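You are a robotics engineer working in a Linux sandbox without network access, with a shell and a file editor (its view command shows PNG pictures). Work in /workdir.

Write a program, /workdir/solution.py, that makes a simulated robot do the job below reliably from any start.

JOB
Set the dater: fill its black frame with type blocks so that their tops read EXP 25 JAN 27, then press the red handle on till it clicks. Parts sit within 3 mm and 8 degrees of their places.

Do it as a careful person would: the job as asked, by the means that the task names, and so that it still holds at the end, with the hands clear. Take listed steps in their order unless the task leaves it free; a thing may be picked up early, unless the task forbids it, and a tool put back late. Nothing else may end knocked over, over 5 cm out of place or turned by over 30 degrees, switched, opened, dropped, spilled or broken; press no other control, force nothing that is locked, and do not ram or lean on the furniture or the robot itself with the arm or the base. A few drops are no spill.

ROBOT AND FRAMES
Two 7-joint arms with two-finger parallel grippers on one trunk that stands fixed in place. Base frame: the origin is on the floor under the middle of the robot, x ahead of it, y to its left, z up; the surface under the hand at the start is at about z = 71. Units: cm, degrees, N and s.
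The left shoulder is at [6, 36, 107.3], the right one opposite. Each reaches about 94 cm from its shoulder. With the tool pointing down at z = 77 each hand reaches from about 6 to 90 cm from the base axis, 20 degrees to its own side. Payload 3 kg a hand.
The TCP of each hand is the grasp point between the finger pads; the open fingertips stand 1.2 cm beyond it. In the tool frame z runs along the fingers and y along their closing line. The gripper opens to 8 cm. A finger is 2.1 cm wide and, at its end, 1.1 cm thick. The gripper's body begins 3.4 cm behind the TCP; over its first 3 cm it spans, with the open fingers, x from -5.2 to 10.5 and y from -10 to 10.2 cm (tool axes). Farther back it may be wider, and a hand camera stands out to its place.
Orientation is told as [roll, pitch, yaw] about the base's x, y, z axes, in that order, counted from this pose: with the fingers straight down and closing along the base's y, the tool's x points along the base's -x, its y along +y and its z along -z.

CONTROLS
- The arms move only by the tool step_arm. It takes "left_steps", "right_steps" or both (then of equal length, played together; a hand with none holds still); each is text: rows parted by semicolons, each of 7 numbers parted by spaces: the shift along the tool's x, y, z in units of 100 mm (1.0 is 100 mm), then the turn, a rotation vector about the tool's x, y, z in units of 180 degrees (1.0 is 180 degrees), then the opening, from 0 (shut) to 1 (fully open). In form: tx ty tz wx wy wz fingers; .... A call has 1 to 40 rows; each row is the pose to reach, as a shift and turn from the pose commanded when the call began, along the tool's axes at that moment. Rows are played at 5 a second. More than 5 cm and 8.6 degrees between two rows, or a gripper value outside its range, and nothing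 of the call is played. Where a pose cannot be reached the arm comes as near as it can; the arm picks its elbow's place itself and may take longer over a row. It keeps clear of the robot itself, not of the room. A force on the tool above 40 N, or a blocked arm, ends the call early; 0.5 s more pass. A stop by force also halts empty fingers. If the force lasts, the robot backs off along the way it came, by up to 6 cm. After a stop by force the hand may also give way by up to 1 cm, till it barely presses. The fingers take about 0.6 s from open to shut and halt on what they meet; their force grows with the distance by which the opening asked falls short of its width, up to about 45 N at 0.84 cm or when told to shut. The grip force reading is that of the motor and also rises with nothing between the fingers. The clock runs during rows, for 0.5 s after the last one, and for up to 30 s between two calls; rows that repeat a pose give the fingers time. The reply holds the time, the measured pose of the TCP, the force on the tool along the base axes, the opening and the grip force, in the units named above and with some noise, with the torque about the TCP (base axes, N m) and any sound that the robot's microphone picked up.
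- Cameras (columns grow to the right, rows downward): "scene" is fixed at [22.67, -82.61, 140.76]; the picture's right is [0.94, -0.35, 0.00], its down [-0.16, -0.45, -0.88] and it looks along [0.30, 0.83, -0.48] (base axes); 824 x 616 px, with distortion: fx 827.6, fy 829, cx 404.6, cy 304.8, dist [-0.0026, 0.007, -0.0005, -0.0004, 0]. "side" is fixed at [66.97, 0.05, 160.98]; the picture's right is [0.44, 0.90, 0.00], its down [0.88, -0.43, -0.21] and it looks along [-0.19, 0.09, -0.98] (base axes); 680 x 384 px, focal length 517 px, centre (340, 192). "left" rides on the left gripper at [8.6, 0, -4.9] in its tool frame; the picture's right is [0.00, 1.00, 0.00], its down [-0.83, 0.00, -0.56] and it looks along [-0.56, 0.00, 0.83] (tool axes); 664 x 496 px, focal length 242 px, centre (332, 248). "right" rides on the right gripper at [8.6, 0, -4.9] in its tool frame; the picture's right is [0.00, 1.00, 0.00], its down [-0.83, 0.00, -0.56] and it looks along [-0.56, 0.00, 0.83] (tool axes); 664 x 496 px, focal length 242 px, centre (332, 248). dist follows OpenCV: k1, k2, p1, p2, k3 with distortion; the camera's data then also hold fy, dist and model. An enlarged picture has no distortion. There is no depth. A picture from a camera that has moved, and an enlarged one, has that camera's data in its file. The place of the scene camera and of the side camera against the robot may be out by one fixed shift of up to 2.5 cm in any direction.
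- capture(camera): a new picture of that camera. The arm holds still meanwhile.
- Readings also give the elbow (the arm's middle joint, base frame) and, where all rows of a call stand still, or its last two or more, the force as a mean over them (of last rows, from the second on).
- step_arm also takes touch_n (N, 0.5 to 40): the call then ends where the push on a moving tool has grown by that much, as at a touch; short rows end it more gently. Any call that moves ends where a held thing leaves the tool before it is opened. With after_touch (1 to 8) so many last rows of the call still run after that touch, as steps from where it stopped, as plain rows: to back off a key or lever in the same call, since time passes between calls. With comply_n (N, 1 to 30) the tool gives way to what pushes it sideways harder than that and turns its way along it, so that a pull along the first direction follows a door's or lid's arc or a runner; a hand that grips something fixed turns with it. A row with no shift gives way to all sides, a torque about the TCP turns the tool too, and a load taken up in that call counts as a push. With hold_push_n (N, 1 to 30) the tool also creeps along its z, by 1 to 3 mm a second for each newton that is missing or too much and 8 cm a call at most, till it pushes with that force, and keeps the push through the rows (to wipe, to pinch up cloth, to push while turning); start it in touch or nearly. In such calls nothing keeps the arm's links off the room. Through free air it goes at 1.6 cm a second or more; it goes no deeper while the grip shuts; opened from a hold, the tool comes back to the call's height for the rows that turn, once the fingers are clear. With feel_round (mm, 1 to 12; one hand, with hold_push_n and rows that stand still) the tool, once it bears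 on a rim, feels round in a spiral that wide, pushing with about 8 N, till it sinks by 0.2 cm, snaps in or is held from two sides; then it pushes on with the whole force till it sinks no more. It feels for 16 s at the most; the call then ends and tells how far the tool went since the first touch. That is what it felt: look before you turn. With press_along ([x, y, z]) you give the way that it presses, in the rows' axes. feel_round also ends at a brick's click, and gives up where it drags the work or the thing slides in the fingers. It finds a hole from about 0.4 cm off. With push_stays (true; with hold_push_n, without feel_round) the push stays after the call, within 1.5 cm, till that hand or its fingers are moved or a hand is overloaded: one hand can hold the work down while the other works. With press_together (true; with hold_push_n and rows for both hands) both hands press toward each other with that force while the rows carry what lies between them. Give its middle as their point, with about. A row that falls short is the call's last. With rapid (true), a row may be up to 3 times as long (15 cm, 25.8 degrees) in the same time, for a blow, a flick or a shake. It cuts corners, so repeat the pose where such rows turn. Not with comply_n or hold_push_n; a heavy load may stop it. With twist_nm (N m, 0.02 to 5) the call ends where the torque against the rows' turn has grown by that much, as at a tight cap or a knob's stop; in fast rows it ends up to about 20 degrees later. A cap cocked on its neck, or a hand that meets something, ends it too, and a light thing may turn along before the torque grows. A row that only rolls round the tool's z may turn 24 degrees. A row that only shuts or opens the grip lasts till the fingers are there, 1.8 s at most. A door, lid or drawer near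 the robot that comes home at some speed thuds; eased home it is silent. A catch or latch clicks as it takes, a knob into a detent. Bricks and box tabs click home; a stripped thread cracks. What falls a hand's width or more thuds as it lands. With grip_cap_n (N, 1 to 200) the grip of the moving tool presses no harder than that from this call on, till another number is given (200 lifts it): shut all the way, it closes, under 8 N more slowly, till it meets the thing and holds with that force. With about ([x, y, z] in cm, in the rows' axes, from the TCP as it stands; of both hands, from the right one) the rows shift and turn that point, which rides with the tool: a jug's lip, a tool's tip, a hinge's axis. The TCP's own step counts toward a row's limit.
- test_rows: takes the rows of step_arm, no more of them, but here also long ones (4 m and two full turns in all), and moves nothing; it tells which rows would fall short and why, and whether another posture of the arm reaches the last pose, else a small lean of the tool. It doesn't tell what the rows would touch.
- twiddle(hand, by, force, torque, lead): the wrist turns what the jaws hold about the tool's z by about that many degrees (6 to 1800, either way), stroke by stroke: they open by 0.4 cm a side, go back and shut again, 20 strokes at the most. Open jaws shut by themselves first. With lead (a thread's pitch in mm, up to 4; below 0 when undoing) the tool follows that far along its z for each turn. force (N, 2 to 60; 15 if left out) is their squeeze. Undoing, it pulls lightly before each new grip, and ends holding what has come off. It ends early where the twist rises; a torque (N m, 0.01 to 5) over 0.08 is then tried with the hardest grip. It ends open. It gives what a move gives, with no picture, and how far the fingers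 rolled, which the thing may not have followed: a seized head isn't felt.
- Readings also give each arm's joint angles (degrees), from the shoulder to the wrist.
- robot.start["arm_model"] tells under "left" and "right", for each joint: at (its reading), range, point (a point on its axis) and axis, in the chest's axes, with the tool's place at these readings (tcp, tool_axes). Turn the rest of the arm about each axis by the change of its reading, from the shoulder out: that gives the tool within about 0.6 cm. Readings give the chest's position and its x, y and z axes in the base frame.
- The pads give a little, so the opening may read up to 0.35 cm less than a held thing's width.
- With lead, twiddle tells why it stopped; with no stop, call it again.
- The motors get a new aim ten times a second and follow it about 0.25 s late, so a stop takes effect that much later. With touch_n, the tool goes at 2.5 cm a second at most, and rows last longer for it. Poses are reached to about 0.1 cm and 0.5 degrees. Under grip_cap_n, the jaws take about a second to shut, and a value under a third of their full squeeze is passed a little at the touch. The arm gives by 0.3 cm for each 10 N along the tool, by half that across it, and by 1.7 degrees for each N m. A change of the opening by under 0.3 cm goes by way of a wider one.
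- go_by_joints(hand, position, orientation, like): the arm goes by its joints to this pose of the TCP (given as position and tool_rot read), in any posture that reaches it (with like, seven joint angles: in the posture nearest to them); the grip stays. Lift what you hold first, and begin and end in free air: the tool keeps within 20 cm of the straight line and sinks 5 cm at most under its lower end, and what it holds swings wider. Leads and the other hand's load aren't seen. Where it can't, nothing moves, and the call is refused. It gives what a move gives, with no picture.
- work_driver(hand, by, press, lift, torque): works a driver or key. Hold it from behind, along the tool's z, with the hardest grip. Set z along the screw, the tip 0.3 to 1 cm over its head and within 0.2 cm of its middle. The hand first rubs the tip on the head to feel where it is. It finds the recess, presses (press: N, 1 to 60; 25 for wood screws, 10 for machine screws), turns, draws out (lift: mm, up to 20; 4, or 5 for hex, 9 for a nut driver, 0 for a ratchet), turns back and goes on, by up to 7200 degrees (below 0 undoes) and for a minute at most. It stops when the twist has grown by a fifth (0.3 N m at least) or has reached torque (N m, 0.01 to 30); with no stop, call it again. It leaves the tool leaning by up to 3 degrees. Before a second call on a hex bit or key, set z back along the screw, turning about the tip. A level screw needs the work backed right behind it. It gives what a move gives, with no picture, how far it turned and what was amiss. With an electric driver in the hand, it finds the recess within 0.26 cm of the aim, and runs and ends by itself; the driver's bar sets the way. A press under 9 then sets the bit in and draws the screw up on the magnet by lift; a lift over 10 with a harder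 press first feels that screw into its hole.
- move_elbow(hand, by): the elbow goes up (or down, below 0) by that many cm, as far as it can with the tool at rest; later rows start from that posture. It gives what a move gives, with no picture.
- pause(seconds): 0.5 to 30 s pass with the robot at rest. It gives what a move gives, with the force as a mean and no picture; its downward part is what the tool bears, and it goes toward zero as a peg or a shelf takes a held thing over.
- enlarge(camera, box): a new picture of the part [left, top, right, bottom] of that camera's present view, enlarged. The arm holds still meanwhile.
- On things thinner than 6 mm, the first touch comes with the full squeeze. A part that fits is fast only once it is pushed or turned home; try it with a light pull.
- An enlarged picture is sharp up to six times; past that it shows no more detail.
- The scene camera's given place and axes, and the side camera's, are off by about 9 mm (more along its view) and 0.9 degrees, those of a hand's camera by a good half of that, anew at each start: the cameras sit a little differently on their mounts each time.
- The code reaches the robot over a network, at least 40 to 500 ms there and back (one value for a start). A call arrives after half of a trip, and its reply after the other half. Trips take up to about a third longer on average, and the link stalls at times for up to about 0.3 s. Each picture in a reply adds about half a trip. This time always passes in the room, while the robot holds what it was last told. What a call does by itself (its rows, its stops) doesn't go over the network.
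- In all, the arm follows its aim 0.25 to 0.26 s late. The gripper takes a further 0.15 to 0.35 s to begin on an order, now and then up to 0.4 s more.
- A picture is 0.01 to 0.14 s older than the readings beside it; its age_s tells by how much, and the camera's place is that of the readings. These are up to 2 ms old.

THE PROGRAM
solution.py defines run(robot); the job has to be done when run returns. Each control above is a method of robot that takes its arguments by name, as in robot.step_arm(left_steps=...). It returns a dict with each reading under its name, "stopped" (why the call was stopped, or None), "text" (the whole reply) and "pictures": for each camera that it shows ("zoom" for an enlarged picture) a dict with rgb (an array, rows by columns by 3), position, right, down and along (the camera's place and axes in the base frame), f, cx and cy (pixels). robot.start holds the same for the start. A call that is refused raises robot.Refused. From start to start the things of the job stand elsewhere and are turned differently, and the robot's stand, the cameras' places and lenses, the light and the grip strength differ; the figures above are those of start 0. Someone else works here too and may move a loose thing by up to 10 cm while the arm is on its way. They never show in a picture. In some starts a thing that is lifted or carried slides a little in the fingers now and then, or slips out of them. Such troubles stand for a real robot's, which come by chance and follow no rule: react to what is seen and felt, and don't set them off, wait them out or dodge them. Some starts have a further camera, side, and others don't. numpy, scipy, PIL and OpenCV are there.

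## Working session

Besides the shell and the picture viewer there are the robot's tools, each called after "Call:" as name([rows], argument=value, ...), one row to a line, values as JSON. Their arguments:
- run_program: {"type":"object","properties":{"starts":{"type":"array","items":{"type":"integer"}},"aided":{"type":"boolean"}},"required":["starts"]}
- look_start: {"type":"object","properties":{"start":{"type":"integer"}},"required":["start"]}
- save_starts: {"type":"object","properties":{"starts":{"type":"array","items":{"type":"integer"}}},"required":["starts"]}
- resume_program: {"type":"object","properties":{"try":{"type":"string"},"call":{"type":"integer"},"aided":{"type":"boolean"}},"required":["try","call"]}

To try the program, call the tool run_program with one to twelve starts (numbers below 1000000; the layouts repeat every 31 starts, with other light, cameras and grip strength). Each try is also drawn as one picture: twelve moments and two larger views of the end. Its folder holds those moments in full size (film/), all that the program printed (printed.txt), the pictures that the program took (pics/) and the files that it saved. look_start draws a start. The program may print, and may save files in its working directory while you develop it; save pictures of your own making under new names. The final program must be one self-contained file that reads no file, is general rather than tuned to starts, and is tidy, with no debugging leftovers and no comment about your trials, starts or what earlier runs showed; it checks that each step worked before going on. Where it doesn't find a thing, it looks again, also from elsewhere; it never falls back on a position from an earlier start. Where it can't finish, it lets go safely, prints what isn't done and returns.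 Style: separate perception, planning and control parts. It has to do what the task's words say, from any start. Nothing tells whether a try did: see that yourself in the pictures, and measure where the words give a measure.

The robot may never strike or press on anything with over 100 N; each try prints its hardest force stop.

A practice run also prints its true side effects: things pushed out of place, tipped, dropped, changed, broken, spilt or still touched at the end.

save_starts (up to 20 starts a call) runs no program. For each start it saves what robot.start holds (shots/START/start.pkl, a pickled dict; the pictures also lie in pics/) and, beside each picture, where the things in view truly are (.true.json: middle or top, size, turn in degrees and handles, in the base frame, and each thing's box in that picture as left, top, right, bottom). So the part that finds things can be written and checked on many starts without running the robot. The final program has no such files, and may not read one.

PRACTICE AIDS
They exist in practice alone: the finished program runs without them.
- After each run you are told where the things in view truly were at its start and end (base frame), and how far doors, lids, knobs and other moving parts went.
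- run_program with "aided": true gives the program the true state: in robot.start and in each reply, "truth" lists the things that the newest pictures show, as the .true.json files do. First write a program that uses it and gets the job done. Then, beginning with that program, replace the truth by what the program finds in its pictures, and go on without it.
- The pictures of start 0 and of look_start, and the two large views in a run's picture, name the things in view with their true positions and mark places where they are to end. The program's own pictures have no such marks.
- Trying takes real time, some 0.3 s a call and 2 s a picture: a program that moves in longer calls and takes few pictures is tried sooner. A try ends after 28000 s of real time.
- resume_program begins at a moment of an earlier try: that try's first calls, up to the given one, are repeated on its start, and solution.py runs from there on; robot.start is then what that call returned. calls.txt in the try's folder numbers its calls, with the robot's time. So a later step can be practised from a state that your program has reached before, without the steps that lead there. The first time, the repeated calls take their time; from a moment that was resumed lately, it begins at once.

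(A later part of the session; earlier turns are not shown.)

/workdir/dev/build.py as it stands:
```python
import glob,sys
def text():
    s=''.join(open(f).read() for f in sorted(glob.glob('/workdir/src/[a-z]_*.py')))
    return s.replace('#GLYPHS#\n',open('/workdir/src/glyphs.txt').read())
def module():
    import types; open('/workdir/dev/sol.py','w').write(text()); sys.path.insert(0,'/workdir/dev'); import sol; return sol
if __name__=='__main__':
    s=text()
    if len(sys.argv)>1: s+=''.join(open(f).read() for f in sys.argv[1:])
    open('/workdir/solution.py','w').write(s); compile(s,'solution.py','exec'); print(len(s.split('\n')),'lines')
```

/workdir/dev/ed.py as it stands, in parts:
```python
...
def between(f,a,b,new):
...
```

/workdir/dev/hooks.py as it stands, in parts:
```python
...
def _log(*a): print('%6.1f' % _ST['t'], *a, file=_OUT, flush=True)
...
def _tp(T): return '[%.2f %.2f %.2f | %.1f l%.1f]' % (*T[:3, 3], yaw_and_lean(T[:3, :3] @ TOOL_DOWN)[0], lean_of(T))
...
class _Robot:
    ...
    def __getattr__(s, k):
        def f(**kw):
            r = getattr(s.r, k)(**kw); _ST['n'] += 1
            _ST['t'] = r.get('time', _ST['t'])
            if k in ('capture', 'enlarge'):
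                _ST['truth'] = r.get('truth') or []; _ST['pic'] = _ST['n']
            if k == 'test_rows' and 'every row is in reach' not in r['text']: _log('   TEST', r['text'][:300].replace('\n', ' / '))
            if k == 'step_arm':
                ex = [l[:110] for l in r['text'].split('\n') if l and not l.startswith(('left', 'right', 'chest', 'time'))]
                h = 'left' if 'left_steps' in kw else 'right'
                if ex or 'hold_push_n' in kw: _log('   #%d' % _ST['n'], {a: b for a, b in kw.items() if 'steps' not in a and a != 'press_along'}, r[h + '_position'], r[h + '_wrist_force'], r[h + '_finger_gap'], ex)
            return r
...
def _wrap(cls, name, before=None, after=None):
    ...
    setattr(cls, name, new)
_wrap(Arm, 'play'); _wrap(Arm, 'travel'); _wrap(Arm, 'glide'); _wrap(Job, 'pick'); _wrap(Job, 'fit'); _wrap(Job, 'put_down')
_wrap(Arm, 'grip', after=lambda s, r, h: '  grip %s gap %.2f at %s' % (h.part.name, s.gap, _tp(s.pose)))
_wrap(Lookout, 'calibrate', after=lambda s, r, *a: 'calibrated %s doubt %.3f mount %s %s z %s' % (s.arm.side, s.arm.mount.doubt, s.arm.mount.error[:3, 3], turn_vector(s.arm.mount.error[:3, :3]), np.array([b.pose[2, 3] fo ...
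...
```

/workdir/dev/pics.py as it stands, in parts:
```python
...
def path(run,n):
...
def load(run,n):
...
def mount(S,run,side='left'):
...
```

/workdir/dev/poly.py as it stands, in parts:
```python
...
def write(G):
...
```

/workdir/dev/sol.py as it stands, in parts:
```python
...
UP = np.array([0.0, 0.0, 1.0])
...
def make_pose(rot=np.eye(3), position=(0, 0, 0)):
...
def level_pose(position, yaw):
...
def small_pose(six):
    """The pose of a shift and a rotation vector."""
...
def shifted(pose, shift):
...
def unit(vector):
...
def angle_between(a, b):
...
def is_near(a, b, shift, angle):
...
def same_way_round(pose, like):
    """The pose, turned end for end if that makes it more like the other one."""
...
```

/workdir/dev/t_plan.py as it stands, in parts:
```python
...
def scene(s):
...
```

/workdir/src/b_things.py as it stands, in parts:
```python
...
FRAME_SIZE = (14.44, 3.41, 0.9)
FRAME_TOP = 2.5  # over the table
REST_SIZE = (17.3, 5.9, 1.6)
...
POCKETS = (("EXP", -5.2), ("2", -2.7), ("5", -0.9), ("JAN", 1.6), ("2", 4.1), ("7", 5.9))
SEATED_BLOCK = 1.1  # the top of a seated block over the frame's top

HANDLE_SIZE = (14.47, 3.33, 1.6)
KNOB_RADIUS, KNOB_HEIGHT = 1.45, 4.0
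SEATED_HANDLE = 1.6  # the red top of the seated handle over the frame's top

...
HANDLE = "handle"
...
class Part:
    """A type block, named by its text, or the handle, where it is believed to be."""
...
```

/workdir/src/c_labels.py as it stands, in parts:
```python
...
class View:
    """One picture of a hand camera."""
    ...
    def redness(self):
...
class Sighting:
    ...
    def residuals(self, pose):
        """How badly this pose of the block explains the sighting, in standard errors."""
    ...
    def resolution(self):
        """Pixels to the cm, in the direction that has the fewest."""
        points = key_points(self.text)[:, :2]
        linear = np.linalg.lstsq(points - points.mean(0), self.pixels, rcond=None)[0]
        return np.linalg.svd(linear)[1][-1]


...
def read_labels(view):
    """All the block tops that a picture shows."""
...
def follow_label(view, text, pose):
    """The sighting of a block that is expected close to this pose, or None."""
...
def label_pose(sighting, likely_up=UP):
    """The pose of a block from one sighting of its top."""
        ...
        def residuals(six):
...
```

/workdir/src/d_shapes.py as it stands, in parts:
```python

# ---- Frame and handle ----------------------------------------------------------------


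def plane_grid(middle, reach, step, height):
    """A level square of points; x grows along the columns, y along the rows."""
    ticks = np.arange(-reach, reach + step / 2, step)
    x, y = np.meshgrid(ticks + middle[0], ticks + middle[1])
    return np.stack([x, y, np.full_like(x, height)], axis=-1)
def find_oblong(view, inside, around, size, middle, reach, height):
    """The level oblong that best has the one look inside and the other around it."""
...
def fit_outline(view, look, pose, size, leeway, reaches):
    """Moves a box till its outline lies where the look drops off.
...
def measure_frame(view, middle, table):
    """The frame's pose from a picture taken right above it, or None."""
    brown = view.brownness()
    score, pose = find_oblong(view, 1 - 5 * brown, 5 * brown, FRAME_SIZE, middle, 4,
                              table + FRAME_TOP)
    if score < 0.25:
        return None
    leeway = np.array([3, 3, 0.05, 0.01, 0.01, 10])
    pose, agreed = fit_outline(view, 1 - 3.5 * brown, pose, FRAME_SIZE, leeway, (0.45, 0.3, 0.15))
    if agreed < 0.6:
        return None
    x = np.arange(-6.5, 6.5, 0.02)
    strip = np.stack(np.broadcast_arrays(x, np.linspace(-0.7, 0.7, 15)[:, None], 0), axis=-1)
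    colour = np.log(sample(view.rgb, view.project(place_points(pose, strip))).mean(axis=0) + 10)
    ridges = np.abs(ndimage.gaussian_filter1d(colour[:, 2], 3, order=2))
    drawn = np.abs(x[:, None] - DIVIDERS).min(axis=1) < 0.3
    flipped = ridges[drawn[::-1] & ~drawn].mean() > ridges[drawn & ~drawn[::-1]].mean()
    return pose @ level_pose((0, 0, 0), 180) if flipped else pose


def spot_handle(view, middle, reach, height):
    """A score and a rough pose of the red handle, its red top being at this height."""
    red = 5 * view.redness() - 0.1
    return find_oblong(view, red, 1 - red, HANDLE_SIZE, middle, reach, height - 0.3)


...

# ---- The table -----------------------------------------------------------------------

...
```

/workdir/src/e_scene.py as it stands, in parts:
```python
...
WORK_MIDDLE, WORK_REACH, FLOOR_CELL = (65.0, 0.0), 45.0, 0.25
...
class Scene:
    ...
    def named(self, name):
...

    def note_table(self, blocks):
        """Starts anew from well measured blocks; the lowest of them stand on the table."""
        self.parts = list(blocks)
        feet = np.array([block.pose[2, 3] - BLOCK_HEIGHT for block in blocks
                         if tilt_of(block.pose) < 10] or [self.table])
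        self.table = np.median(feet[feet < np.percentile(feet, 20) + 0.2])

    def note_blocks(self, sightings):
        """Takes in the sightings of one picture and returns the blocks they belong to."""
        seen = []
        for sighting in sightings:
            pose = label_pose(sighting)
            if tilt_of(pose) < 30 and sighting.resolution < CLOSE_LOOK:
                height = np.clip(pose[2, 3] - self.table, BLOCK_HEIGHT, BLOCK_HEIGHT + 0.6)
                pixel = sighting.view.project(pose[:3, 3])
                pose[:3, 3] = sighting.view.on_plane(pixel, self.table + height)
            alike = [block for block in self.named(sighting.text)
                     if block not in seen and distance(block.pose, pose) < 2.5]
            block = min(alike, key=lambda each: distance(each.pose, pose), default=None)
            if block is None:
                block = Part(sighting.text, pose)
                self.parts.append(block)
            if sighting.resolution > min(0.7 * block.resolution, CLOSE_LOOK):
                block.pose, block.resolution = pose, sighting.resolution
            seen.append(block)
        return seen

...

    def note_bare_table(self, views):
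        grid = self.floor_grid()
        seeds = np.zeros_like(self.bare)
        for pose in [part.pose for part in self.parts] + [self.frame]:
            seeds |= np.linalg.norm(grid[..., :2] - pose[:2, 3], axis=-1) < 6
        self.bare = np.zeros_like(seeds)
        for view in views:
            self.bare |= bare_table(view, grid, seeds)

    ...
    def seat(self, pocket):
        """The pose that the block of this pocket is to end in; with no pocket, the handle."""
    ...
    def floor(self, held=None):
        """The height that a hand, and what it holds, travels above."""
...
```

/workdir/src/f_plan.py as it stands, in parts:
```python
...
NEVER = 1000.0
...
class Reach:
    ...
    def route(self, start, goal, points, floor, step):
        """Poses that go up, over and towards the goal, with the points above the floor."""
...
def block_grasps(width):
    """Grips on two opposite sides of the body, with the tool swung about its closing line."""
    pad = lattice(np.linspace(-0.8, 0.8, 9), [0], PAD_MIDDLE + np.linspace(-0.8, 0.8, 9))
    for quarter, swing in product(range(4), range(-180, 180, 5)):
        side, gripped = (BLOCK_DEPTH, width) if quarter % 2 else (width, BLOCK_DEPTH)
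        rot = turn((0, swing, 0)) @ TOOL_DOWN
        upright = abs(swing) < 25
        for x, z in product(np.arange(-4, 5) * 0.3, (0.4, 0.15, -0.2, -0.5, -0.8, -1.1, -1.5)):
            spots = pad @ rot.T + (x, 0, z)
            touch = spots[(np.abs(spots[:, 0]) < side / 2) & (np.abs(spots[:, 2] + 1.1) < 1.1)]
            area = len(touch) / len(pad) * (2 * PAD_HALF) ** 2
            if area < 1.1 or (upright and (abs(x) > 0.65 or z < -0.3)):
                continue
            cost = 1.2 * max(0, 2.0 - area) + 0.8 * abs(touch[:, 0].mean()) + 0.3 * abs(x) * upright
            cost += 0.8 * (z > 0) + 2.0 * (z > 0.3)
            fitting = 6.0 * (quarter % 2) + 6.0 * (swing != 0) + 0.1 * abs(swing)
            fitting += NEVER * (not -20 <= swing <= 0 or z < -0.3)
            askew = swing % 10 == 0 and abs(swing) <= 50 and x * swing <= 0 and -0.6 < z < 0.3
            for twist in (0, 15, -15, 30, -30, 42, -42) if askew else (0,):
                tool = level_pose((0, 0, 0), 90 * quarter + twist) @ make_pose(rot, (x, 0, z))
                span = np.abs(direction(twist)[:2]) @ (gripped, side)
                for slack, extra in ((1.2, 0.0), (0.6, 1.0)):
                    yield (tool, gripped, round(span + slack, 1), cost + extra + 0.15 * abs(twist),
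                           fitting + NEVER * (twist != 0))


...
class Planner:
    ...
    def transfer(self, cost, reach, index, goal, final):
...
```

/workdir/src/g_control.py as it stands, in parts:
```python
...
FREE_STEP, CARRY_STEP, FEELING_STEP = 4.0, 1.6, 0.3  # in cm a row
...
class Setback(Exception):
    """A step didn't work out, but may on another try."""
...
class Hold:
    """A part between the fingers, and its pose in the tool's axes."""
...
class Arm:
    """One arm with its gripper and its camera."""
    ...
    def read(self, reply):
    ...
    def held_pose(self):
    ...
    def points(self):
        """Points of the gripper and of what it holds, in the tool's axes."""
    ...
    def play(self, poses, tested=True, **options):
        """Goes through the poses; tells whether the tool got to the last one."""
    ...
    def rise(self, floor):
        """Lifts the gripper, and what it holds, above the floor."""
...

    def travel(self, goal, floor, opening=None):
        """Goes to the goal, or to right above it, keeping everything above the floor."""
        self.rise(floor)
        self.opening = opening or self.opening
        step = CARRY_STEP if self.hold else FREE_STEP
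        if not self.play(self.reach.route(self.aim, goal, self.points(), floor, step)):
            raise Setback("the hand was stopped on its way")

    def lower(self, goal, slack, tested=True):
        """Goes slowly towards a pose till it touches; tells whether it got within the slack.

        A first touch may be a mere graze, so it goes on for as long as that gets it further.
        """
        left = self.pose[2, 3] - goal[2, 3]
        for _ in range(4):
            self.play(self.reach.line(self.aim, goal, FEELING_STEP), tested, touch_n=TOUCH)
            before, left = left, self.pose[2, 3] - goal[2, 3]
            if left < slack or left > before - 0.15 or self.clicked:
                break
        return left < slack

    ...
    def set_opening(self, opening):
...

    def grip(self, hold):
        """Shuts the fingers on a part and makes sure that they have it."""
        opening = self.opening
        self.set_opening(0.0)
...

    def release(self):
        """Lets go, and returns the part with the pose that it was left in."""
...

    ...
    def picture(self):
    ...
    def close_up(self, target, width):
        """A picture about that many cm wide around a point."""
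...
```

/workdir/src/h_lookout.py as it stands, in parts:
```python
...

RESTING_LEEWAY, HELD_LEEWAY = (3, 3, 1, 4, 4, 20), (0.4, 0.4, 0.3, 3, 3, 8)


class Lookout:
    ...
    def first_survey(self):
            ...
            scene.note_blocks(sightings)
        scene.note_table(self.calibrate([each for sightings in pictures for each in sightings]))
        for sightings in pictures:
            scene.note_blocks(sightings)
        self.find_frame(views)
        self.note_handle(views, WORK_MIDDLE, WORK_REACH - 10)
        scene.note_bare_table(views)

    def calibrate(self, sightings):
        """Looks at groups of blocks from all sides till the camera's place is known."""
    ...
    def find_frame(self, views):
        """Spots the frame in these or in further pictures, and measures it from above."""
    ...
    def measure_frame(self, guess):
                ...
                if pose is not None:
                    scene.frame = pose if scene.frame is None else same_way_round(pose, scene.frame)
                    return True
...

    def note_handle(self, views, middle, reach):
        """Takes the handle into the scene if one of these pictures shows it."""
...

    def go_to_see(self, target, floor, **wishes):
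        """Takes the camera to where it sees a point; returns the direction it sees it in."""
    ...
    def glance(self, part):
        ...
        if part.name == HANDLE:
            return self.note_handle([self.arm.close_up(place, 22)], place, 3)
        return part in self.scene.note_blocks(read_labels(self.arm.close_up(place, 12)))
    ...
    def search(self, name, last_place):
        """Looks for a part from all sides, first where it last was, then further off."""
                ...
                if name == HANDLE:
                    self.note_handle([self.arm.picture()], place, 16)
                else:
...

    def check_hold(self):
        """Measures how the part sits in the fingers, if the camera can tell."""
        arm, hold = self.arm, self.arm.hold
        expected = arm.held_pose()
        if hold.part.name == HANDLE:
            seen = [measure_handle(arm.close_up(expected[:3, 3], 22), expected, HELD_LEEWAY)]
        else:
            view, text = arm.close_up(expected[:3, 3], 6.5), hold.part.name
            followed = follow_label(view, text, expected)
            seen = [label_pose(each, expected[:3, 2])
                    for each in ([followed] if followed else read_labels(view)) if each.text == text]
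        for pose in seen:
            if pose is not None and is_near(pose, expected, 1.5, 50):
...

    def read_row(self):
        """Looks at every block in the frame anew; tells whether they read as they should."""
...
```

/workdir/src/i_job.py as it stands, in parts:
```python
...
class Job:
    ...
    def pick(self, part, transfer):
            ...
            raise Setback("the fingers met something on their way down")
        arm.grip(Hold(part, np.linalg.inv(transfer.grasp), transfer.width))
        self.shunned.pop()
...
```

```bash
cd /workdir; export OMP_NUM_THREADS=1 OPENBLAS_NUM_THREADS=1; python3 - <<'E'
import sys; sys.path.insert(0,'dev'); from ed import *
s=open('src/c_labels.py').read()
s+='''

def held_label_pose(view, text, expected, closing_line):
    """The pose of a block between the pads, or None. They let it slide down, and little else."""
    followed = follow_label(view, text, expected)
    for sighting in [followed] if followed else read_labels(view):
        pose = label_pose(sighting, expected[:3, 2])
        if sighting.text == text and is_near(pose, expected, 1.5, 50):
            break
    else:
        return None
    if not is_near(pose, expected, 1.2, 9):
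        return pose
    across = unit(np.cross(closing_line, UP))
    axes = make_pose(np.c_[across, closing_line, np.cross(across, closing_line)], expected[:3, 3])

    def moved(six):
        return axes @ small_pose(six * (0.12, 0.05, 0.4, 0.6, 2.0, 0.6)) @ np.linalg.inv(axes) @ expected

    return moved(least_squares(lambda six: np.r_[0.5 * sighting.residuals(moved(six)), six],
                               np.zeros(6), method="lm").x)
'''
open('src/c_labels.py','w').write(s)
sub('c_labels.py','''        """Pixels to the cm, in the direction that has the fewest."""''','''        """Pixels to the cm, in the direction that has the fewest; less if glare spoils them."""''')
sub('c_labels.py','return np.linalg.svd(linear)[1][-1]','return np.linalg.svd(linear)[1][-1] * (1.0 if self.misfit < 0.13 else 0.3)')
between('d_shapes.py','def spot_handle(','# ---- The table','''def fit_handle(view, guess, leeway):
    """The handle's pose, starting from a guess at it, and the share of its outline that agrees."""
    look, best = 4 * view.redness(), (guess, 0.0)
    for twist in (0, 12, -12, 25, -25):
        fit = fit_outline(view, look, guess @ level_pose((0, 0, 0), twist), HANDLE_SIZE,
                          np.array(leeway), (1.5, 0.8, 0.4, 0.15))
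        best = max(best, fit, key=lambda each: each[1])
        if best[1] > 0.7:
            break
    return best


def find_handle(view, middle, reach, heights):
    """The handle's pose, level at one of these heights if that fits about as well, or None."""
    red = 5 * view.redness() - 0.1
    best, most = None, HANDLE_AGREES
    for height in heights:
        score, guess = find_oblong(view, red, 1 - red, HANDLE_SIZE, middle, reach, height - 0.3)
        if score > 0.3:
            for leeway, handicap in ((LEVEL_LEEWAY, 0.0), (FREE_LEEWAY, 0.12)):
                pose, agreed = fit_handle(view, shifted(guess, 0.3 * UP), leeway)
                if agreed - handicap > most:
                    best, most = pose, agreed - handicap
    return best


''')
sub('d_shapes.py','''# ---- Frame and handle ----------------------------------------------------------------
''','''# ---- Frame and handle ----------------------------------------------------------------

LEVEL_LEEWAY = (3, 3, 0.01, 0.05, 0.05, 20)
FREE_LEEWAY = (3, 3, 1, 4, 4, 20)
HELD_LEEWAY = (0.1, 0.1, 0.1, 1, 1, 8)
HANDLE_AGREES = 0.5
''')
sub('d_shapes.py','leeway = np.array([3, 3, 0.05, 0.01, 0.01, 10])','leeway = np.array([3, 3, 1, 0.01, 0.01, 10])')
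between('e_scene.py','    def note_table(','    def note_blocks(','''    def note_frame(self, pose):
        """Takes in the frame's pose; the first one also tells the table's height."""
        if self.frame is None:
            self.table, self.frame = pose[2, 3] - FRAME_TOP, pose
        self.frame = same_way_round(pose, self.frame)

''')
between('e_scene.py','    def note_handle(','    def note_bare_table(','''    def note_handle(self, view, middle, reach):
        """Takes in the handle if the picture shows it that near to a place; tells whether."""
        heights = self.table + HANDLE_SIZE[2], self.seat(None)[2, 3]
        pose = find_handle(view, middle, reach, heights)
        if pose is not None:
            if not self.named(HANDLE):
                self.parts.append(Part(HANDLE, pose))
            handle, = self.named(HANDLE)
            handle.pose = same_way_round(pose, handle.pose)
        return pose is not None

''')
sub('b_things.py','FRAME_TOP = 2.5 ','FRAME_TOP = 2.47 ')
sub('b_things.py','SEATED_BLOCK = 1.1 ','SEATED_BLOCK = 1.12 ')
sub('b_things.py','SEATED_HANDLE = 1.6 ','SEATED_HANDLE = 1.63 ')
sub('h_lookout.py','''
RESTING_LEEWAY, HELD_LEEWAY = (3, 3, 1, 4, 4, 20), (0.4, 0.4, 0.3, 3, 3, 8)
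''','')
sub('h_lookout.py','''        scene.note_table(self.calibrate([each for sightings in pictures for each in sightings]))
        for sightings in pictures:
            scene.note_blocks(sightings)
        self.find_frame(views)
        self.note_handle(views, WORK_MIDDLE, WORK_REACH - 10)
''','''        scene.parts = self.calibrate([each for sightings in pictures for each in sightings])
        self.find_frame(views)
        for sightings in pictures:
            scene.note_blocks(sightings)
        for view in views[::-1]:
            if scene.note_handle(view, WORK_MIDDLE, WORK_REACH - 10):
                break
''')
sub('h_lookout.py','scene.frame = pose if scene.frame is None else same_way_round(pose, scene.frame)','scene.note_frame(pose)')
between('h_lookout.py','    def note_handle(','    def go_to_see(','')
sub('h_lookout.py','return self.note_handle([self.arm.close_up(place, 22)], place, 3)','return self.scene.note_handle(self.arm.close_up(place, 24), place, 3)')
sub('h_lookout.py','self.note_handle([self.arm.picture()], place, 16)','scene.note_handle(self.arm.picture(), place, 16)')
between('h_lookout.py','    def check_hold(','    def read_row(','''    def check_hold(self):
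        """Measures how the part sits in the fingers, if the camera can tell."""
        arm, name, expected = self.arm, self.arm.hold.part.name, self.arm.held_pose()
        if name == HANDLE:
            pose, agreed = fit_handle(arm.close_up(expected[:3, 3], 22), expected, HELD_LEEWAY)
            pose = pose if agreed > HANDLE_AGREES else None
        else:
            pose = held_label_pose(arm.close_up(expected[:3, 3], 6.5), name, expected, arm.pose[:3, 1])
        if pose is not None:
            arm.hold.pose = np.linalg.inv(arm.pose) @ pose

''')
sub('f_plan.py','''6.0 * (swing != 0) + 0.1 * abs(swing)
            fitting += NEVER * (not -20 <= swing <= 0 or z < -0.3)''','''6.0 * (swing != 0) + 0.1 * abs(swing)
            fitting += 3.0 * (swing < -5) + NEVER * (abs(swing) > 20 or z < -0.3)''')
between('g_control.py','    def travel(','    def lower(','''    def travel(self, goal, floor, opening=None):
        """Goes to the goal, or to right above it, keeping everything above the floor."""
        self.rise(floor)
        self.opening = opening or self.opening
        step = CARRY_STEP if self.hold else FREE_STEP
        for _ in range(3):
            if self.play(self.reach.route(self.aim, goal, self.points(), floor, step)):
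                return
            if self.stopped:
                break
        raise Setback("the hand was stopped on its way")

''')
between('g_control.py','    def grip(','    def release(','''    def grip(self, part, grasp, width):
        """Shuts the fingers on a part and makes sure that they have it."""
        opening, pose = self.opening, np.linalg.inv(grasp)
        pose[::2, 3] = (np.linalg.inv(self.pose) @ part.pose)[::2, 3]
        self.set_opening(0.0)
        if not width - 0.45 < self.gap < opening - 0.25:
            self.set_opening(opening)
            raise Setback("the fingers did not close on the part")
        self.hold = Hold(part, pose, width)

''')
sub('g_control.py','pose[::2, 3] = (np.linalg.inv(self.pose) @ part.pose)[::2, 3]','pose[[0, 2], 3] = (np.linalg.inv(self.pose) @ part.pose)[[0, 2], 3]')
sub('i_job.py','arm.grip(Hold(part, np.linalg.inv(transfer.grasp), transfer.width))','arm.grip(part, transfer.grasp, transfer.width)')
s=open('dev/hooks.py').read()
s=s.replace("lambda s, r, h: '  grip %s gap %.2f at %s' % (h.part.name,","lambda s, r, h, *a: '  grip %s gap %.2f at %s' % (h.name,")
s=s.replace("_wrap(Arm, 'play');","""_pl = Arm.play
def _play(s, poses, *a, **k):
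    r = _pl(s, poses, *a, **k)
    if not r and not s.stopped and 'hold_push_n' not in k: _log('!! short #%d' % _ST['n'], _tp(poses[-1]), _tp(s.pose), len(poses), _ST['q'], _ST['text'][-1:])
    return r
Arm.play = _play
_wrap(Arm, 'play');""")
s=s.replace("                if ex or","                _ST['q'] = r[h + '_joint angles']; _ST['text'] = ex\n                if ex or")
open('dev/hooks.py','w').write(s)
E
cat > dev/t_hold.py <<'E'
import sys,pickle,time,re,glob; sys.path.insert(0,'/workdir/dev'); import build; S=build.module(); import numpy as np, cv2, pics
np.set_printoptions(precision=2,suppress=True)
for run in sys.argv[1:]:
  name=None; txt=open(f'/workdir/runs/{run}/log.txt').read(); fr=float(re.search(r'frame \[\S+ \S+ (\S+)',txt)[1])
  for l in txt.split('\n'):
    if '==' in l: name=l.split()[2]
    m=re.search(r'(hold|glance)#(\d+).*?\[([-\d.]+) ([-\d.]+) ([-\d.]+) \| ([-\d.]+) t.*err\[(.*?)\] yaw([-\d.]+)',l)
    if not m or name!='handle': continue
    v=S.View(pics.load(run,int(m[2])),pics.mount(S,run)); P=S.level_pose(np.array([float(m[i]) for i in (3,4,5)])-np.array(m[7].split(),float),float(m[6])-float(m[8]))
    t=time.time()
    if m[1]=='glance': T=S.find_handle(v,P[:3,3],3,(fr-S.FRAME_TOP+1.6,fr+S.SEATED_HANDLE)); a=S.fit_handle(v,T,S.LEVEL_LEEWAY)[1] if T is not None else 0
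    else: T,a=S.fit_handle(v,S.shifted(P,np.array([.1,.05,.3]))@S.level_pose((0,0,0),4),S.HELD_LEEWAY)
    print(run,m[1],m[2],'old',m[7],'new',None if T is None else (T[:3,3]-P[:3,3],round(float(S.angle_between(S.same_way_round(T,P),P)),1)),'%.2f %.1fs'%(a,time.time()-t))
E
python3 dev/t_hold.py 015_start0 016_start2 016_start7 016_start10 016_start16
```

```text
015_start0 glance 235 old -8.32  1.59 -0.52 new None 0.00 2.3s
015_start0 glance 238 old  0.06  0.   -0.13 new (array([ 0.  ,  0.03, -0.06]), 0.3) 0.68 2.1s
015_start0 glance 241 old -0.07  0.01 -0.04 new (array([-0.07,  0.01, -0.05]), 0.1) 0.94 0.9s
015_start0 hold 252 old -0.09 -0.   -0.05 new (array([-0.07,  0.02, -0.04]), 0.8) 0.96 0.1s
015_start0 glance 259 old -0.07  0.07 -0.04 new (array([-0.04,  0.06, -0.05]), 0.0) 0.94 1.0s
016_start2 glance 259 old  0.17 -0.01 -0.47 new (array([ 0.16, -0.  , -0.47]), 5.4) 0.78 1.6s
016_start2 glance 262 old  0.04 -0.13  0.01 new (array([ 0.04, -0.12,  0.01]), 0.0) 0.94 1.1s
016_start2 hold 273 old  0.02 -0.11 -0.01 new (array([ 0.03, -0.1 , -0.01]), 0.5) 0.95 0.1s
016_start2 glance 280 old -0.01 -0.08  0.01 new (array([-0.  , -0.09,  0.01]), 0.0) 0.94 1.3s
016_start7 glance 240 old -0.12  0.1   0.08 new (array([-0.13,  0.09, -0.09]), 0.3) 0.90 1.3s
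016_start7 glance 243 old -0.08  0.02 -0.1  new (array([-0.09,  0.02, -0.1 ]), 0.4) 0.93 1.3s
016_start7 hold 254 old -0.05  0.06 -0.09 new (array([-0.05,  0.06, -0.09]), 0.7) 0.93 0.1s
016_start7 glance 261 old -0.08  0.07 -0.11 new (array([-0.09,  0.06, -0.1 ]), 0.1) 0.93 1.7s
016_start10 glance 315 old -0.14  0.08  0.15 new (array([-0.15,  0.02, -0.05]), 0.2) 0.93 1.2s
016_start10 glance 318 old -0.07  0.06 -0.04 new (array([-0.06,  0.07, -0.05]), 0.2) 0.96 0.9s
016_start10 hold 329 old -0.04  0.05 -0.05 new (array([-0.03,  0.05, -0.05]), 0.7) 0.95 0.1s
016_start10 glance 336 old -0.1   0.18 -0.07 new (array([-0.1 ,  0.16, -0.06]), 0.2) 0.95 1.0s
016_start16 glance 280 old  0.1  -0.13  0.2  new (array([ 0.08, -0.14, -0.01]), 0.5) 0.93 1.0s
016_start16 glance 283 old  0.07 -0.12 -0.03 new (array([ 0.07, -0.11, -0.03]), 0.6) 0.93 1.1s
016_start16 glance 298 old -0.   -0.09  0.02 new (array([ 0.02, -0.08, -0.01]), 0.3) 0.93 1.0s
016_start16 glance 301 old  0.02 -0.12 -0.01 new (array([ 0.01, -0.12, -0.02]), 0.2) 0.93 1.0s
016_start16 hold 312 old  0.06 -0.07  0.01 new (array([ 0.07, -0.06,  0.01]), 0.4) 0.91 0.1s
016_start16 glance 319 old -0.02 -0.08 -0.01 new (array([-0.01, -0.07, -0.02]), 0.3) 0.93 1.0s
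```

```bash
cd /workdir; python3 - <<'E'
import sys; sys.path.insert(0,'dev'); from ed import *
between('d_shapes.py','    best, most = None, HANDLE_AGREES','# ---- The table','''    best, most = None, 0.0
    for height in heights:
        score, guess = find_oblong(view, red, 1 - red, HANDLE_SIZE, middle, reach, height - 0.3)
        if score > 0.3:
            for leeway, handicap in ((LEVEL_LEEWAY, 0.0), (FREE_LEEWAY, 0.18)):
                pose, agreed = fit_handle(view, shifted(guess, 0.3 * UP), leeway)
                if agreed > max(HANDLE_AGREES, most + handicap):
                    best, most = pose, agreed - handicap
    return best


''')
E
python3 dev/build.py dev/hooks.py
```

```text
1872 lines
```

Call:
run_program(starts=[10,11,1,3,4,5,6,8], aided=true)

```text
start 10: the program ran to its end; ended at 504 s after 366 calls; force stops 0; side effects: none; picture: runs/017_start10/film.png
truly, at the start (base frame, cm): exp type block middle [76.9, 2.1, 72.5], turned -53.0 degrees; two type block middle [78.0, -9.1, 72.5], turned -119.0 degrees; five type block middle [79.2, -4.4, 72.5], turned -92.0 degrees; jan type block middle [72.1, 16.8, 72.5], turned -121.0 degrees; two type block middle [71.7, -15.9, 72.5], turned 170.0 degrees; seven type block middle [68.4, 9.2, 72.5], turned 31.0 degrees; dater handle middle [88.4, 9.5, 73.8], turned -100.0 degrees; three type block middle [58.1, -11.9, 72.9], turned -135.0 degrees; kitchen scale tare button middle [72.1, -24.7, 72.9], slid to -0.0 (shut 0.0, open 0.2); one type block middle [60.1, -1.4, 72.9], turned -135.0 degrees; jun type block middle [66.0, -4.0, 72.9], turned -135.0 degrees; dater frame middle [76.7, 14.5, 72.8], turned -135.0 degrees; kitchen scale middle [82.0, -26.9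, 71.9], turned -135.0 degrees
truly, at the end (base frame, cm): exp type block middle [80.4, 18.3, 73.1], turned -135.0 degrees; two type block middle [73.8, 11.7, 73.1], turned -135.0 degrees; five type block middle [77.3, 15.2, 73.1], turned -135.0 degrees; jan type block middle [75.6, 13.5, 73.1], turned -135.0 degrees; two type block middle [78.6, 16.5, 73.1], turned -135.0 degrees; seven type block middle [72.5, 10.4, 73.1], turned -135.0 degrees; dater handle middle [76.7, 14.6, 76.3], turned -135.0 degrees; dater frame middle [76.7, 14.6, 72.8], turned -135.0 degrees; jun type block middle [66.0, -4.0, 72.9], turned -135.0 degrees; marker cap middle [92.7, 0.7, 72.0], turned 134.0 degrees; black marker pen middle [89.1, -2.6, 71.9], turned 135.0 degrees; one type block middle [60.1, -1.4, 72.9], turned -135.0 degrees; three type block middle [58.1, -11.9, 72.9], turned -135.0 degrees; order card middle [90.9, -15.2, 71.0], turned -47.0 degrees; kitchen scale tare button middle [72.1, -24.7, 72.9], slid to -0.0 (shut 0.0, open 0.2)
truly, parts that move: kitchen scale tare button slides from 0 (shut) to 2 (open) mm: -0 at the start, -0 to -0 on the way, -0 at the end; top cabinet drawer slides from 0 (shut) to 455 (open) mm: 0 at the start, 0 to 0 on the way, 0 at the end; right front corner flap tab turns from 0 (shut) to 60 (open) degrees: 0 at the start, 0 to 0 on the way, 0 at the end; right front corner flap turns from 0 (shut) to 90 (open) degrees: 0 at the start, 0 to 0 on the way, 0 at the end
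The dater reads EXP 25 JAN 27 and its handle is on.

start 11: the program ran to its end; ended at 617 s after 410 calls; force stops 0; side effects: none; picture: runs/017_start11/film.png
truly, at the start (base frame, cm): exp type block middle [72.7, -11.5, 72.5], turned 112.0 degrees; two type block middle [70.4, -4.9, 72.5], turned 111.0 degrees; five type block middle [75.9, -15.5, 72.5], turned -164.0 degrees; jan type block middle [62.4, -22.5, 72.5], turned -100.0 degrees; two type block middle [61.9, 0.2, 72.5], turned 8.0 degrees; seven type block middle [66.7, -27.3, 72.5], turned 128.0 degrees; dater handle middle [81.9, -3.8, 73.8], turned 63.0 degrees; kitchen scale tare button middle [68.5, -35.3, 72.9], slid to -0.0 (shut 0.0, open 0.2); three type block middle [54.6, -22.5, 72.9], turned -135.0 degrees; kitchen scale middle [78.5, -37.5, 71.9], turned -135.0 degrees; jun type block middle [62.4, -14.6, 72.9], turned -135.0 degrees; one type block middle [56.6, -12.0, 72.9], turned -135.0 degrees; dater frame middle [73.2, 3.9, 72.8], turned -135.0 degrees; order card middle [87.3, -25.8, 71.0], turned -47.0 degrees; black marker pen middle [85.6, -13.2, 71.9], turned 135.0 degrees; ink pad middle [90.1, -54.8, 71.8], turned -135.0 degrees
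truly, at the end (base frame, cm): exp type block middle [76.9, 7.6, 73.1], turned -135.0 degrees; two type block middle [75.1, 5.7, 73.1], turned -135.0 degrees; five type block middle [73.8, 4.5, 73.1], turned -135.0 degrees; jan type block middle [72.0, 2.7, 73.1], turned -135.0 degrees; two type block middle [70.3, 1.0, 73.1], turned -135.0 degrees; seven type block middle [69.0, -0.3, 73.1], turned -135.0 degrees; dater handle middle [73.2, 3.9, 76.3], turned 45.0 degrees; dater frame middle [73.2, 3.9, 72.8], turned -135.0 degrees; jun type block middle [62.4, -14.6, 72.9], turned -135.0 degrees; marker cap middle [89.2, -9.9, 72.0], turned 134.0 degrees; black marker pen middle [85.6, -13.2, 71.9], turned 135.0 degrees; one type block middle [56.6, -12.0, 72.9], turned -135.0 degrees; three type block middle [54.6, -22.5, 72.9], turned -135.0 degrees; order card middle [87.3, -25.8, 71.0], turned -47.0 degrees; kitchen scale tare button middle [68.5, -35.3, 72.9], slid to -0.0 (shut 0.0, open 0.2)
truly, parts that move: kitchen scale tare button slides from 0 (shut) to 2 (open) mm: -0 at the start, -0 to -0 on the way, -0 at the end; top cabinet drawer slides from 0 (shut) to 455 (open) mm: 0 at the start, 0 to 0 on the way, 0 at the end; right front corner flap turns from 0 (shut) to 90 (open) degrees: 0 at the start, 0 to 0 on the way, 0 at the end
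The dater reads EXP 25 JAN 27 and its handle is on.

start 1: the program ran to its end; ended at 470 s after 349 calls; force stops 0; side effects: none; picture: runs/017_start1/film.png
truly, at the start (base frame, cm): exp type block middle [84.5, 18.8, 72.5], turned 72.0 degrees; two type block middle [64.7, 5.4, 72.5], turned 74.0 degrees; five type block middle [51.9, -2.1, 72.5], turned 51.0 degrees; jan type block middle [73.8, -11.5, 72.5], turned 60.0 degrees; two type block middle [62.1, -18.6, 72.5], turned -62.0 degrees; seven type block middle [67.5, 1.5, 72.5], turned -163.0 degrees; dater handle middle [81.0, 6.7, 73.8], turned -130.0 degrees; kitchen scale tare button middle [68.5, -28.2, 72.9], slid to -0.0 (shut 0.0, open 0.2); three type block middle [54.6, -15.4, 72.9], turned -135.0 degrees; jun type block middle [62.4, -7.6, 72.9], turned -135.0 degrees; one type block middle [56.6, -4.9, 72.9], turned -135.0 degrees; kitchen scale middle [78.5, -30.4, 71.9], turned -135.0 degrees; order card middle [87.3, -18.7, 71.0], turned -47.0 degrees; dater frame middle [73.2, 11.0, 72.8], turned -135.0 degrees; black marker pen middle [85.6, -6.1, 71.9], turned 135.0 degrees; marker cap middle [89.2, -2.8, 72.0], turned 134.0 degrees
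truly, at the end (base frame, cm): exp type block middle [77.0, 14.6, 73.1], turned -135.0 degrees; two type block middle [75.2, 12.9, 73.1], turned -135.0 degrees; five type block middle [74.0, 11.6, 73.1], turned -135.0 degrees; jan type block middle [72.2, 9.8, 73.1], turned -135.0 degrees; two type block middle [70.4, 8.1, 73.1], turned -135.0 degrees; seven type block middle [69.1, 6.8, 73.1], turned -135.0 degrees; dater handle middle [73.3, 11.0, 76.3], turned -135.0 degrees; dater frame middle [73.3, 11.0, 72.8], turned -135.0 degrees; jun type block middle [62.4, -7.6, 72.9], turned -135.0 degrees; marker cap middle [89.2, -2.8, 72.0], turned 134.0 degrees; black marker pen middle [85.6, -6.1, 71.9], turned 135.0 degrees; one type block middle [56.6, -4.9, 72.9], turned -135.0 degrees; three type block middle [54.6, -15.4, 72.9], turned -135.0 degrees; order card middle [87.3, -18.7, 71.0], turned -47.0 degrees; kitchen scale tare button middle [68.5, -28.2, 72.9], slid to -0.0 (shut 0.0, open 0.2)
truly, parts that move: kitchen scale tare button slides from 0 (shut) to 2 (open) mm: -0 at the start, -0 to -0 on the way, -0 at the end; top cabinet drawer slides from 0 (shut) to 455 (open) mm: 0 at the start, 0 to 0 on the way, 0 at the end; right front corner flap turns from 0 (shut) to 90 (open) degrees: 0 at the start, 0 to 0 on the way, 0 at the end; front wall turns from 0 (shut) to 90 (open) degrees: 0 at the start, 0 to 0 on the way, 0 at the end; right front corner flap tab turns from 0 (shut) to 60 (open) degrees: 0 at the start, 0 to 0 on the way, 0 at the end; right front corner flap turns from 0 (shut) to 90 (open) degrees: 0 at the start, 0 to 0 on the way, 0 at the end; right front corner flap turns from 0 (shut) to 90 (open) degrees: 0 at the start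, 0 to 0 on the way, 0 at the end
The dater reads EXP 25 JAN 27 and its handle is on.

start 3: the program ran to its end; ended at 628 s after 405 calls; force stops 0; side effects: none; picture: runs/017_start3/film.png
truly, at the start (base frame, cm): exp type block middle [56.2, -11.9, 72.5], turned -29.0 degrees; two type block middle [45.8, -4.2, 72.5], turned -61.0 degrees; five type block middle [77.1, -0.8, 72.5], turned 16.0 degrees; jan type block middle [63.6, -11.6, 72.5], turned -157.0 degrees; two type block middle [67.0, -8.1, 72.5], turned -2.0 degrees; seven type block middle [64.1, -3.7, 72.5], turned 113.0 degrees; dater handle middle [74.2, 7.3, 73.8], turned 65.0 degrees; three type block middle [51.1, -11.9, 72.9], turned -135.0 degrees; dater frame middle [69.6, 14.5, 72.8], turned -135.0 degrees; kitchen scale tare button middle [65.0, -24.7, 72.9], slid to -0.0 (shut 0.0, open 0.2); one type block middle [53.0, -1.4, 72.9], turned -135.0 degrees; jun type block middle [58.9, -4.0, 72.9], turned -135.0 degrees; kitchen scale middle [75.0, -26.9, 71.9], turned -135.0 degrees; black marker pen middle [82.0, -2.6, 71.9], turned 135.0 degrees; marker cap middle [85.6, 0.7, 72.0], turned 134.0 degrees
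truly, at the end (base frame, cm): exp type block middle [73.4, 18.2, 73.1], turned -135.0 degrees; two type block middle [66.8, 11.6, 73.1], turned -135.0 degrees; five type block middle [70.4, 15.2, 73.1], turned -135.0 degrees; jan type block middle [68.5, 13.4, 73.1], turned -135.0 degrees; two type block middle [71.6, 16.4, 73.1], turned -135.0 degrees; seven type block middle [65.6, 10.4, 73.1], turned -135.0 degrees; dater handle middle [69.7, 14.5, 76.3], turned 45.0 degrees; dater frame middle [69.7, 14.5, 72.8], turned -135.0 degrees; jun type block middle [58.9, -4.0, 72.9], turned -135.0 degrees; marker cap middle [85.6, 0.7, 72.0], turned 134.0 degrees; black marker pen middle [82.0, -2.6, 71.9], turned 135.0 degrees; one type block middle [53.0, -1.4, 72.9], turned -135.0 degrees; three type block middle [51.1, -11.9, 72.9], turned -135.0 degrees; order card middle [83.8, -15.2, 71.0], turned -47.0 degrees; kitchen scale tare button middle [65.0, -24.7, 72.9], slid to -0.0 (shut 0.0, open 0.2)
truly, parts that move: kitchen scale tare button slides from 0 (shut) to 2 (open) mm: -0 at the start, -0 to -0 on the way, -0 at the end; right front corner flap tab turns from 0 (shut) to 60 (open) degrees: 0 at the start, 0 to 0 on the way, 0 at the end; right front corner flap turns from 0 (shut) to 90 (open) degrees: 0 at the start, 0 to 0 on the way, 0 at the end; top cabinet drawer slides from 0 (shut) to 455 (open) mm: 0 at the start, 0 to 0 on the way, 0 at the end
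The dater reads EXP 25 JAN 27 and its handle is on.

start 4: the program ran to its end; ended at 370 s after 245 calls; force stops 0; side effects: none; picture: runs/017_start4/film.png
truly, at the start (base frame, cm): exp type block middle [70.2, 4.4, 72.5], turned 65.0 degrees; two type block middle [59.0, -5.6, 72.5], turned -42.0 degrees; five type block middle [54.8, -10.2, 72.5], turned -77.0 degrees; jan type block middle [51.2, -14.9, 72.5], turned 158.0 degrees; two type block middle [66.0, -2.4, 72.5], turned 169.0 degrees; seven type block middle [63.9, -9.4, 72.5], turned -135.0 degrees; dater handle middle [66.8, 8.7, 73.8], turned -133.0 degrees; dater frame middle [62.6, 14.5, 72.8], turned -135.0 degrees; kitchen scale tare button middle [57.9, -24.7, 72.9], slid to -0.0 (shut 0.0, open 0.2); kitchen scale middle [67.9, -26.9, 71.9], turned -135.0 degrees; jun type block middle [51.8, -4.0, 72.9], turned -135.0 degrees; three type block middle [44.0, -11.9, 72.9], turned -135.0 degrees; order card middle [76.7, -15.2, 71.0], turned -47.0 degrees; black marker pen middle [74.9, -2.6, 71.9], turned 135.0 degrees; one type block middle [46.0, -1.4, 72.9], turned -135.0 degrees; marker cap middle [78.6, 0.7, 72.0], turned 134.0 degrees
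truly, at the end (base frame, cm): exp type block middle [66.3, 18.1, 73.1], turned -135.0 degrees; two type block middle [59.7, 11.6, 73.1], turned -135.0 degrees; five type block middle [63.2, 15.1, 73.1], turned -135.0 degrees; jan type block middle [61.5, 13.4, 73.1], turned -135.0 degrees; two type block middle [64.5, 16.4, 73.1], turned -135.0 degrees; seven type block middle [58.4, 10.3, 73.1], turned -135.0 degrees; dater handle middle [62.6, 14.5, 76.3], turned -135.0 degrees; dater frame middle [62.6, 14.5, 72.8], turned -135.0 degrees; jun type block middle [51.8, -4.0, 72.9], turned -135.0 degrees; marker cap middle [78.6, 0.7, 72.0], turned 134.0 degrees; black marker pen middle [74.9, -2.6, 71.9], turned 135.0 degrees; one type block middle [46.0, -1.4, 72.9], turned -135.0 degrees; three type block middle [44.0, -11.9, 72.9], turned -135.0 degrees; order card middle [76.7, -15.2, 71.0], turned -47.0 degrees; kitchen scale tare button middle [57.9, -24.7, 72.9], slid to -0.0 (shut 0.0, open 0.2)
truly, parts that move: kitchen scale tare button slides from 0 (shut) to 2 (open) mm: -0 at the start, -0 to -0 on the way, -0 at the end; top cabinet drawer slides from 0 (shut) to 455 (open) mm: 0 at the start, 0 to 0 on the way, 0 at the end; right front corner flap tab turns from 0 (shut) to 60 (open) degrees: 0 at the start, 0 to 0 on the way, 0 at the end
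The dater reads EXP 25 JAN 27 and its handle is on.

start 5: the program ran to its end; ended at 385 s after 247 calls; force stops 1, the hardest at 40 N; side effects: none; picture: runs/017_start5/film.png
truly, at the start (base frame, cm): exp type block middle [59.1, -5.1, 72.5], turned 58.0 degrees; two type block middle [56.7, 0.8, 72.5], turned -44.0 degrees; five type block middle [46.4, 6.1, 72.9], turned -135.0 degrees; jan type block middle [54.0, 20.0, 72.5], turned 160.0 degrees; two type block middle [66.5, 9.7, 72.5], turned -137.0 degrees; seven type block middle [70.8, 15.6, 72.5], turned -117.0 degrees; dater handle middle [81.4, 18.7, 73.8], turned 52.0 degrees; dater frame middle [66.1, 25.1, 72.8], turned -135.0 degrees; kitchen scale tare button middle [61.5, -14.1, 72.9], slid to -0.0 (shut 0.0, open 0.2); kitchen scale middle [71.4, -16.2, 71.9], turned -135.0 degrees; one type block middle [49.5, 9.2, 72.9], turned -135.0 degrees; jun type block middle [55.4, 6.6, 72.9], turned -135.0 degrees; three type block middle [47.5, -1.3, 72.9], turned -135.0 degrees; order card middle [80.3, -4.6, 71.0], turned -47.0 degrees; marker cap middle [82.1, 11.3, 72.0], turned 134.0 degrees; black marker pen middle [78.5, 8.0, 71.9], turned 135.0 degrees
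truly, at the end (base frame, cm): exp type block middle [69.9, 28.8, 73.1], turned -135.0 degrees; two type block middle [63.3, 22.2, 73.1], turned -135.0 degrees; five type block middle [66.8, 25.8, 73.1], turned -135.0 degrees; jan type block middle [65.1, 24.0, 73.1], turned -135.0 degrees; two type block middle [68.1, 27.0, 73.1], turned -135.0 degrees; seven type block middle [62.0, 20.9, 73.1], turned -135.0 degrees; dater handle middle [66.2, 25.1, 76.3], turned 45.0 degrees; dater frame middle [66.2, 25.1, 72.8], turned -135.0 degrees; jun type block middle [55.4, 6.6, 72.9], turned -135.0 degrees; marker cap middle [82.1, 11.3, 72.0], turned 134.0 degrees; black marker pen middle [78.5, 8.0, 71.9], turned 135.0 degrees; one type block middle [49.5, 9.2, 72.9], turned -135.0 degrees; three type block middle [47.5, -1.3, 72.9], turned -135.0 degrees; order card middle [80.3, -4.6, 71.0], turned -47.0 degrees; kitchen scale tare button middle [61.5, -14.1, 72.9], slid to -0.0 (shut 0.0, open 0.2)
truly, parts that move: kitchen scale tare button slides from 0 (shut) to 2 (open) mm: -0 at the start, -0 to -0 on the way, -0 at the end; right front corner flap tab turns from 0 (shut) to 60 (open) degrees: 0 at the start, 0 to 0 on the way, 0 at the end; right front corner flap turns from 0 (shut) to 90 (open) degrees: 0 at the start, 0 to 0 on the way, 0 at the end; top cabinet drawer slides from 0 (shut) to 455 (open) mm: 0 at the start, 0 to 0 on the way, 0 at the end; right front corner flap turns from 0 (shut) to 90 (open) degrees: 0 at the start, 0 to 0 on the way, 0 at the end; right front corner flap turns from 0 (shut) to 90 (open) degrees: 0 at the start, 0 to 0 on the way, 0 at the end
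The dater reads EXP 25 JAN 27 and its handle is on.

start 6: the program ran to its end; ended at 341 s after 247 calls; force stops 0; side effects: none; picture: runs/017_start6/film.png
truly, at the start (base frame, cm): exp type block middle [59.5, -4.8, 72.5], turned 61.0 degrees; two type block middle [71.6, 11.3, 72.5], turned 32.0 degrees; five type block middle [64.9, 5.2, 72.5], turned -78.0 degrees; jan type block middle [51.0, -10.8, 72.5], turned 139.0 degrees; two type block middle [52.6, 18.1, 72.5], turned -9.0 degrees; seven type block middle [59.2, 9.8, 72.5], turned -66.0 degrees; dater handle middle [74.9, 22.7, 73.8], turned -138.0 degrees; kitchen scale tare button middle [57.9, -17.6, 72.9], slid to -0.0 (shut 0.0, open 0.2); kitchen scale middle [67.9, -19.8, 71.9], turned -135.0 degrees; three type block middle [44.0, -4.8, 72.9], turned -135.0 degrees; jun type block middle [51.8, 3.0, 72.9], turned -135.0 degrees; order card middle [76.7, -8.1, 71.0], turned -47.0 degrees; one type block middle [46.0, 5.7, 72.9], turned -135.0 degrees; black marker pen middle [74.9, 4.5, 71.9], turned 135.0 degrees; card offcut middle [84.1, -17.7, 71.0], turned -115.0 degrees; dater frame middle [62.6, 21.6, 72.8], turned -135.0 degrees
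truly, at the end (base frame, cm): exp type block middle [66.2, 25.3, 73.1], turned -135.0 degrees; two type block middle [59.7, 18.8, 73.1], turned -135.0 degrees; five type block middle [63.2, 22.3, 73.1], turned -135.0 degrees; jan type block middle [61.4, 20.5, 73.1], turned -135.0 degrees; two type block middle [64.4, 23.5, 73.1], turned -135.0 degrees; seven type block middle [58.4, 17.5, 73.1], turned -135.0 degrees; dater handle middle [62.6, 21.6, 76.3], turned -135.0 degrees; dater frame middle [62.6, 21.6, 72.8], turned -135.0 degrees; jun type block middle [51.8, 3.0, 72.9], turned -135.0 degrees; marker cap middle [78.6, 7.8, 72.0], turned 134.0 degrees; black marker pen middle [74.9, 4.5, 71.9], turned 135.0 degrees; one type block middle [46.0, 5.7, 72.9], turned -135.0 degrees; three type block middle [44.0, -4.8, 72.9], turned -135.0 degrees; order card middle [76.7, -8.1, 71.0], turned -47.0 degrees; kitchen scale tare button middle [57.9, -17.6, 72.9], slid to -0.0 (shut 0.0, open 0.2)
truly, parts that move: kitchen scale tare button slides from 0 (shut) to 2 (open) mm: -0 at the start, -0 to -0 on the way, -0 at the end; top cabinet drawer slides from 0 (shut) to 455 (open) mm: 0 at the start, 0 to 0 on the way, 0 at the end; right front corner flap tab turns from 0 (shut) to 60 (open) degrees: 0 at the start, 0 to 0 on the way, 0 at the end; right front corner flap turns from 0 (shut) to 90 (open) degrees: 0 at the start, 0 to 0 on the way, 0 at the end; right front corner flap turns from 0 (shut) to 90 (open) degrees: 0 at the start, 0 to 0 on the way, 0 at the end; right front corner flap turns from 0 (shut) to 90 (open) degrees: 0 at the start, 0 to 0 on the way, 0 at the end
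The dater reads EXP 25 JAN 27 and its handle is on.

start 8: the program ran to its end; ended at 503 s after 318 calls; force stops 0; side effects: none; picture: runs/017_start8/film.png
truly, at the start (base frame, cm): exp type block middle [74.0, 6.3, 72.5], turned 146.0 degrees; two type block middle [84.3, 14.1, 72.5], turned 6.0 degrees; five type block middle [47.1, 5.2, 72.5], turned 47.0 degrees; jan type block middle [54.9, -8.3, 72.5], turned -69.0 degrees; two type block middle [72.8, 0.2, 72.5], turned -130.0 degrees; seven type block middle [66.4, 3.4, 72.5], turned -130.0 degrees; dater handle middle [81.7, 22.2, 73.8], turned -129.0 degrees; dater frame middle [69.6, 21.6, 72.8], turned -135.0 degrees; three type block middle [51.1, -4.8, 72.9], turned -135.0 degrees; kitchen scale tare button middle [65.0, -17.6, 72.9], slid to -0.0 (shut 0.0, open 0.2); jun type block middle [58.9, 3.1, 72.9], turned -135.0 degrees; one type block middle [53.0, 5.7, 72.9], turned -135.0 degrees; kitchen scale middle [75.0, -19.8, 71.9], turned -135.0 degrees; black marker pen middle [82.0, 4.5, 71.9], turned 135.0 degrees; marker cap middle [85.6, 7.8, 72.0], turned 134.0 degrees; order card middle [83.8, -8.1, 71.0], turned -47.0 degrees
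truly, at the end (base frame, cm): exp type block middle [73.4, 25.2, 73.1], turned -135.0 degrees; two type block middle [71.6, 23.5, 73.1], turned -135.0 degrees; five type block middle [70.3, 22.2, 73.1], turned -135.0 degrees; jan type block middle [68.5, 20.5, 73.1], turned -135.0 degrees; two type block middle [66.8, 18.7, 73.1], turned -135.0 degrees; seven type block middle [65.5, 17.4, 73.1], turned -135.0 degrees; dater handle middle [69.6, 21.6, 76.3], turned -135.0 degrees; dater frame middle [69.6, 21.6, 72.8], turned -135.0 degrees; jun type block middle [58.9, 3.1, 72.9], turned -135.0 degrees; marker cap middle [85.6, 7.8, 72.0], turned 134.0 degrees; black marker pen middle [82.0, 4.5, 71.9], turned 135.0 degrees; one type block middle [53.0, 5.7, 72.9], turned -135.0 degrees; three type block middle [51.1, -4.8, 72.9], turned -135.0 degrees; order card middle [83.8, -8.1, 71.0], turned -47.0 degrees; kitchen scale tare button middle [65.0, -17.6, 72.9], slid to -0.0 (shut 0.0, open 0.2)
truly, parts that move: kitchen scale tare button slides from 0 (shut) to 2 (open) mm: -0 at the start, -0 to -0 on the way, -0 at the end; right front corner flap turns from 0 (shut) to 90 (open) degrees: 0 at the start, 0 to 0 on the way, 0 at the end; right front corner flap tab turns from 0 (shut) to 60 (open) degrees: 0 at the start, 0 to 0 on the way, 0 at the end; front wall turns from 0 (shut) to 90 (open) degrees: 0 at the start, 0 to 0 on the way, 0 at the end; top cabinet drawer slides from 0 (shut) to 455 (open) mm: 0 at the start, 0 to 0 on the way, 0 at the end
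The dater reads EXP 25 JAN 27 and its handle is on.
```

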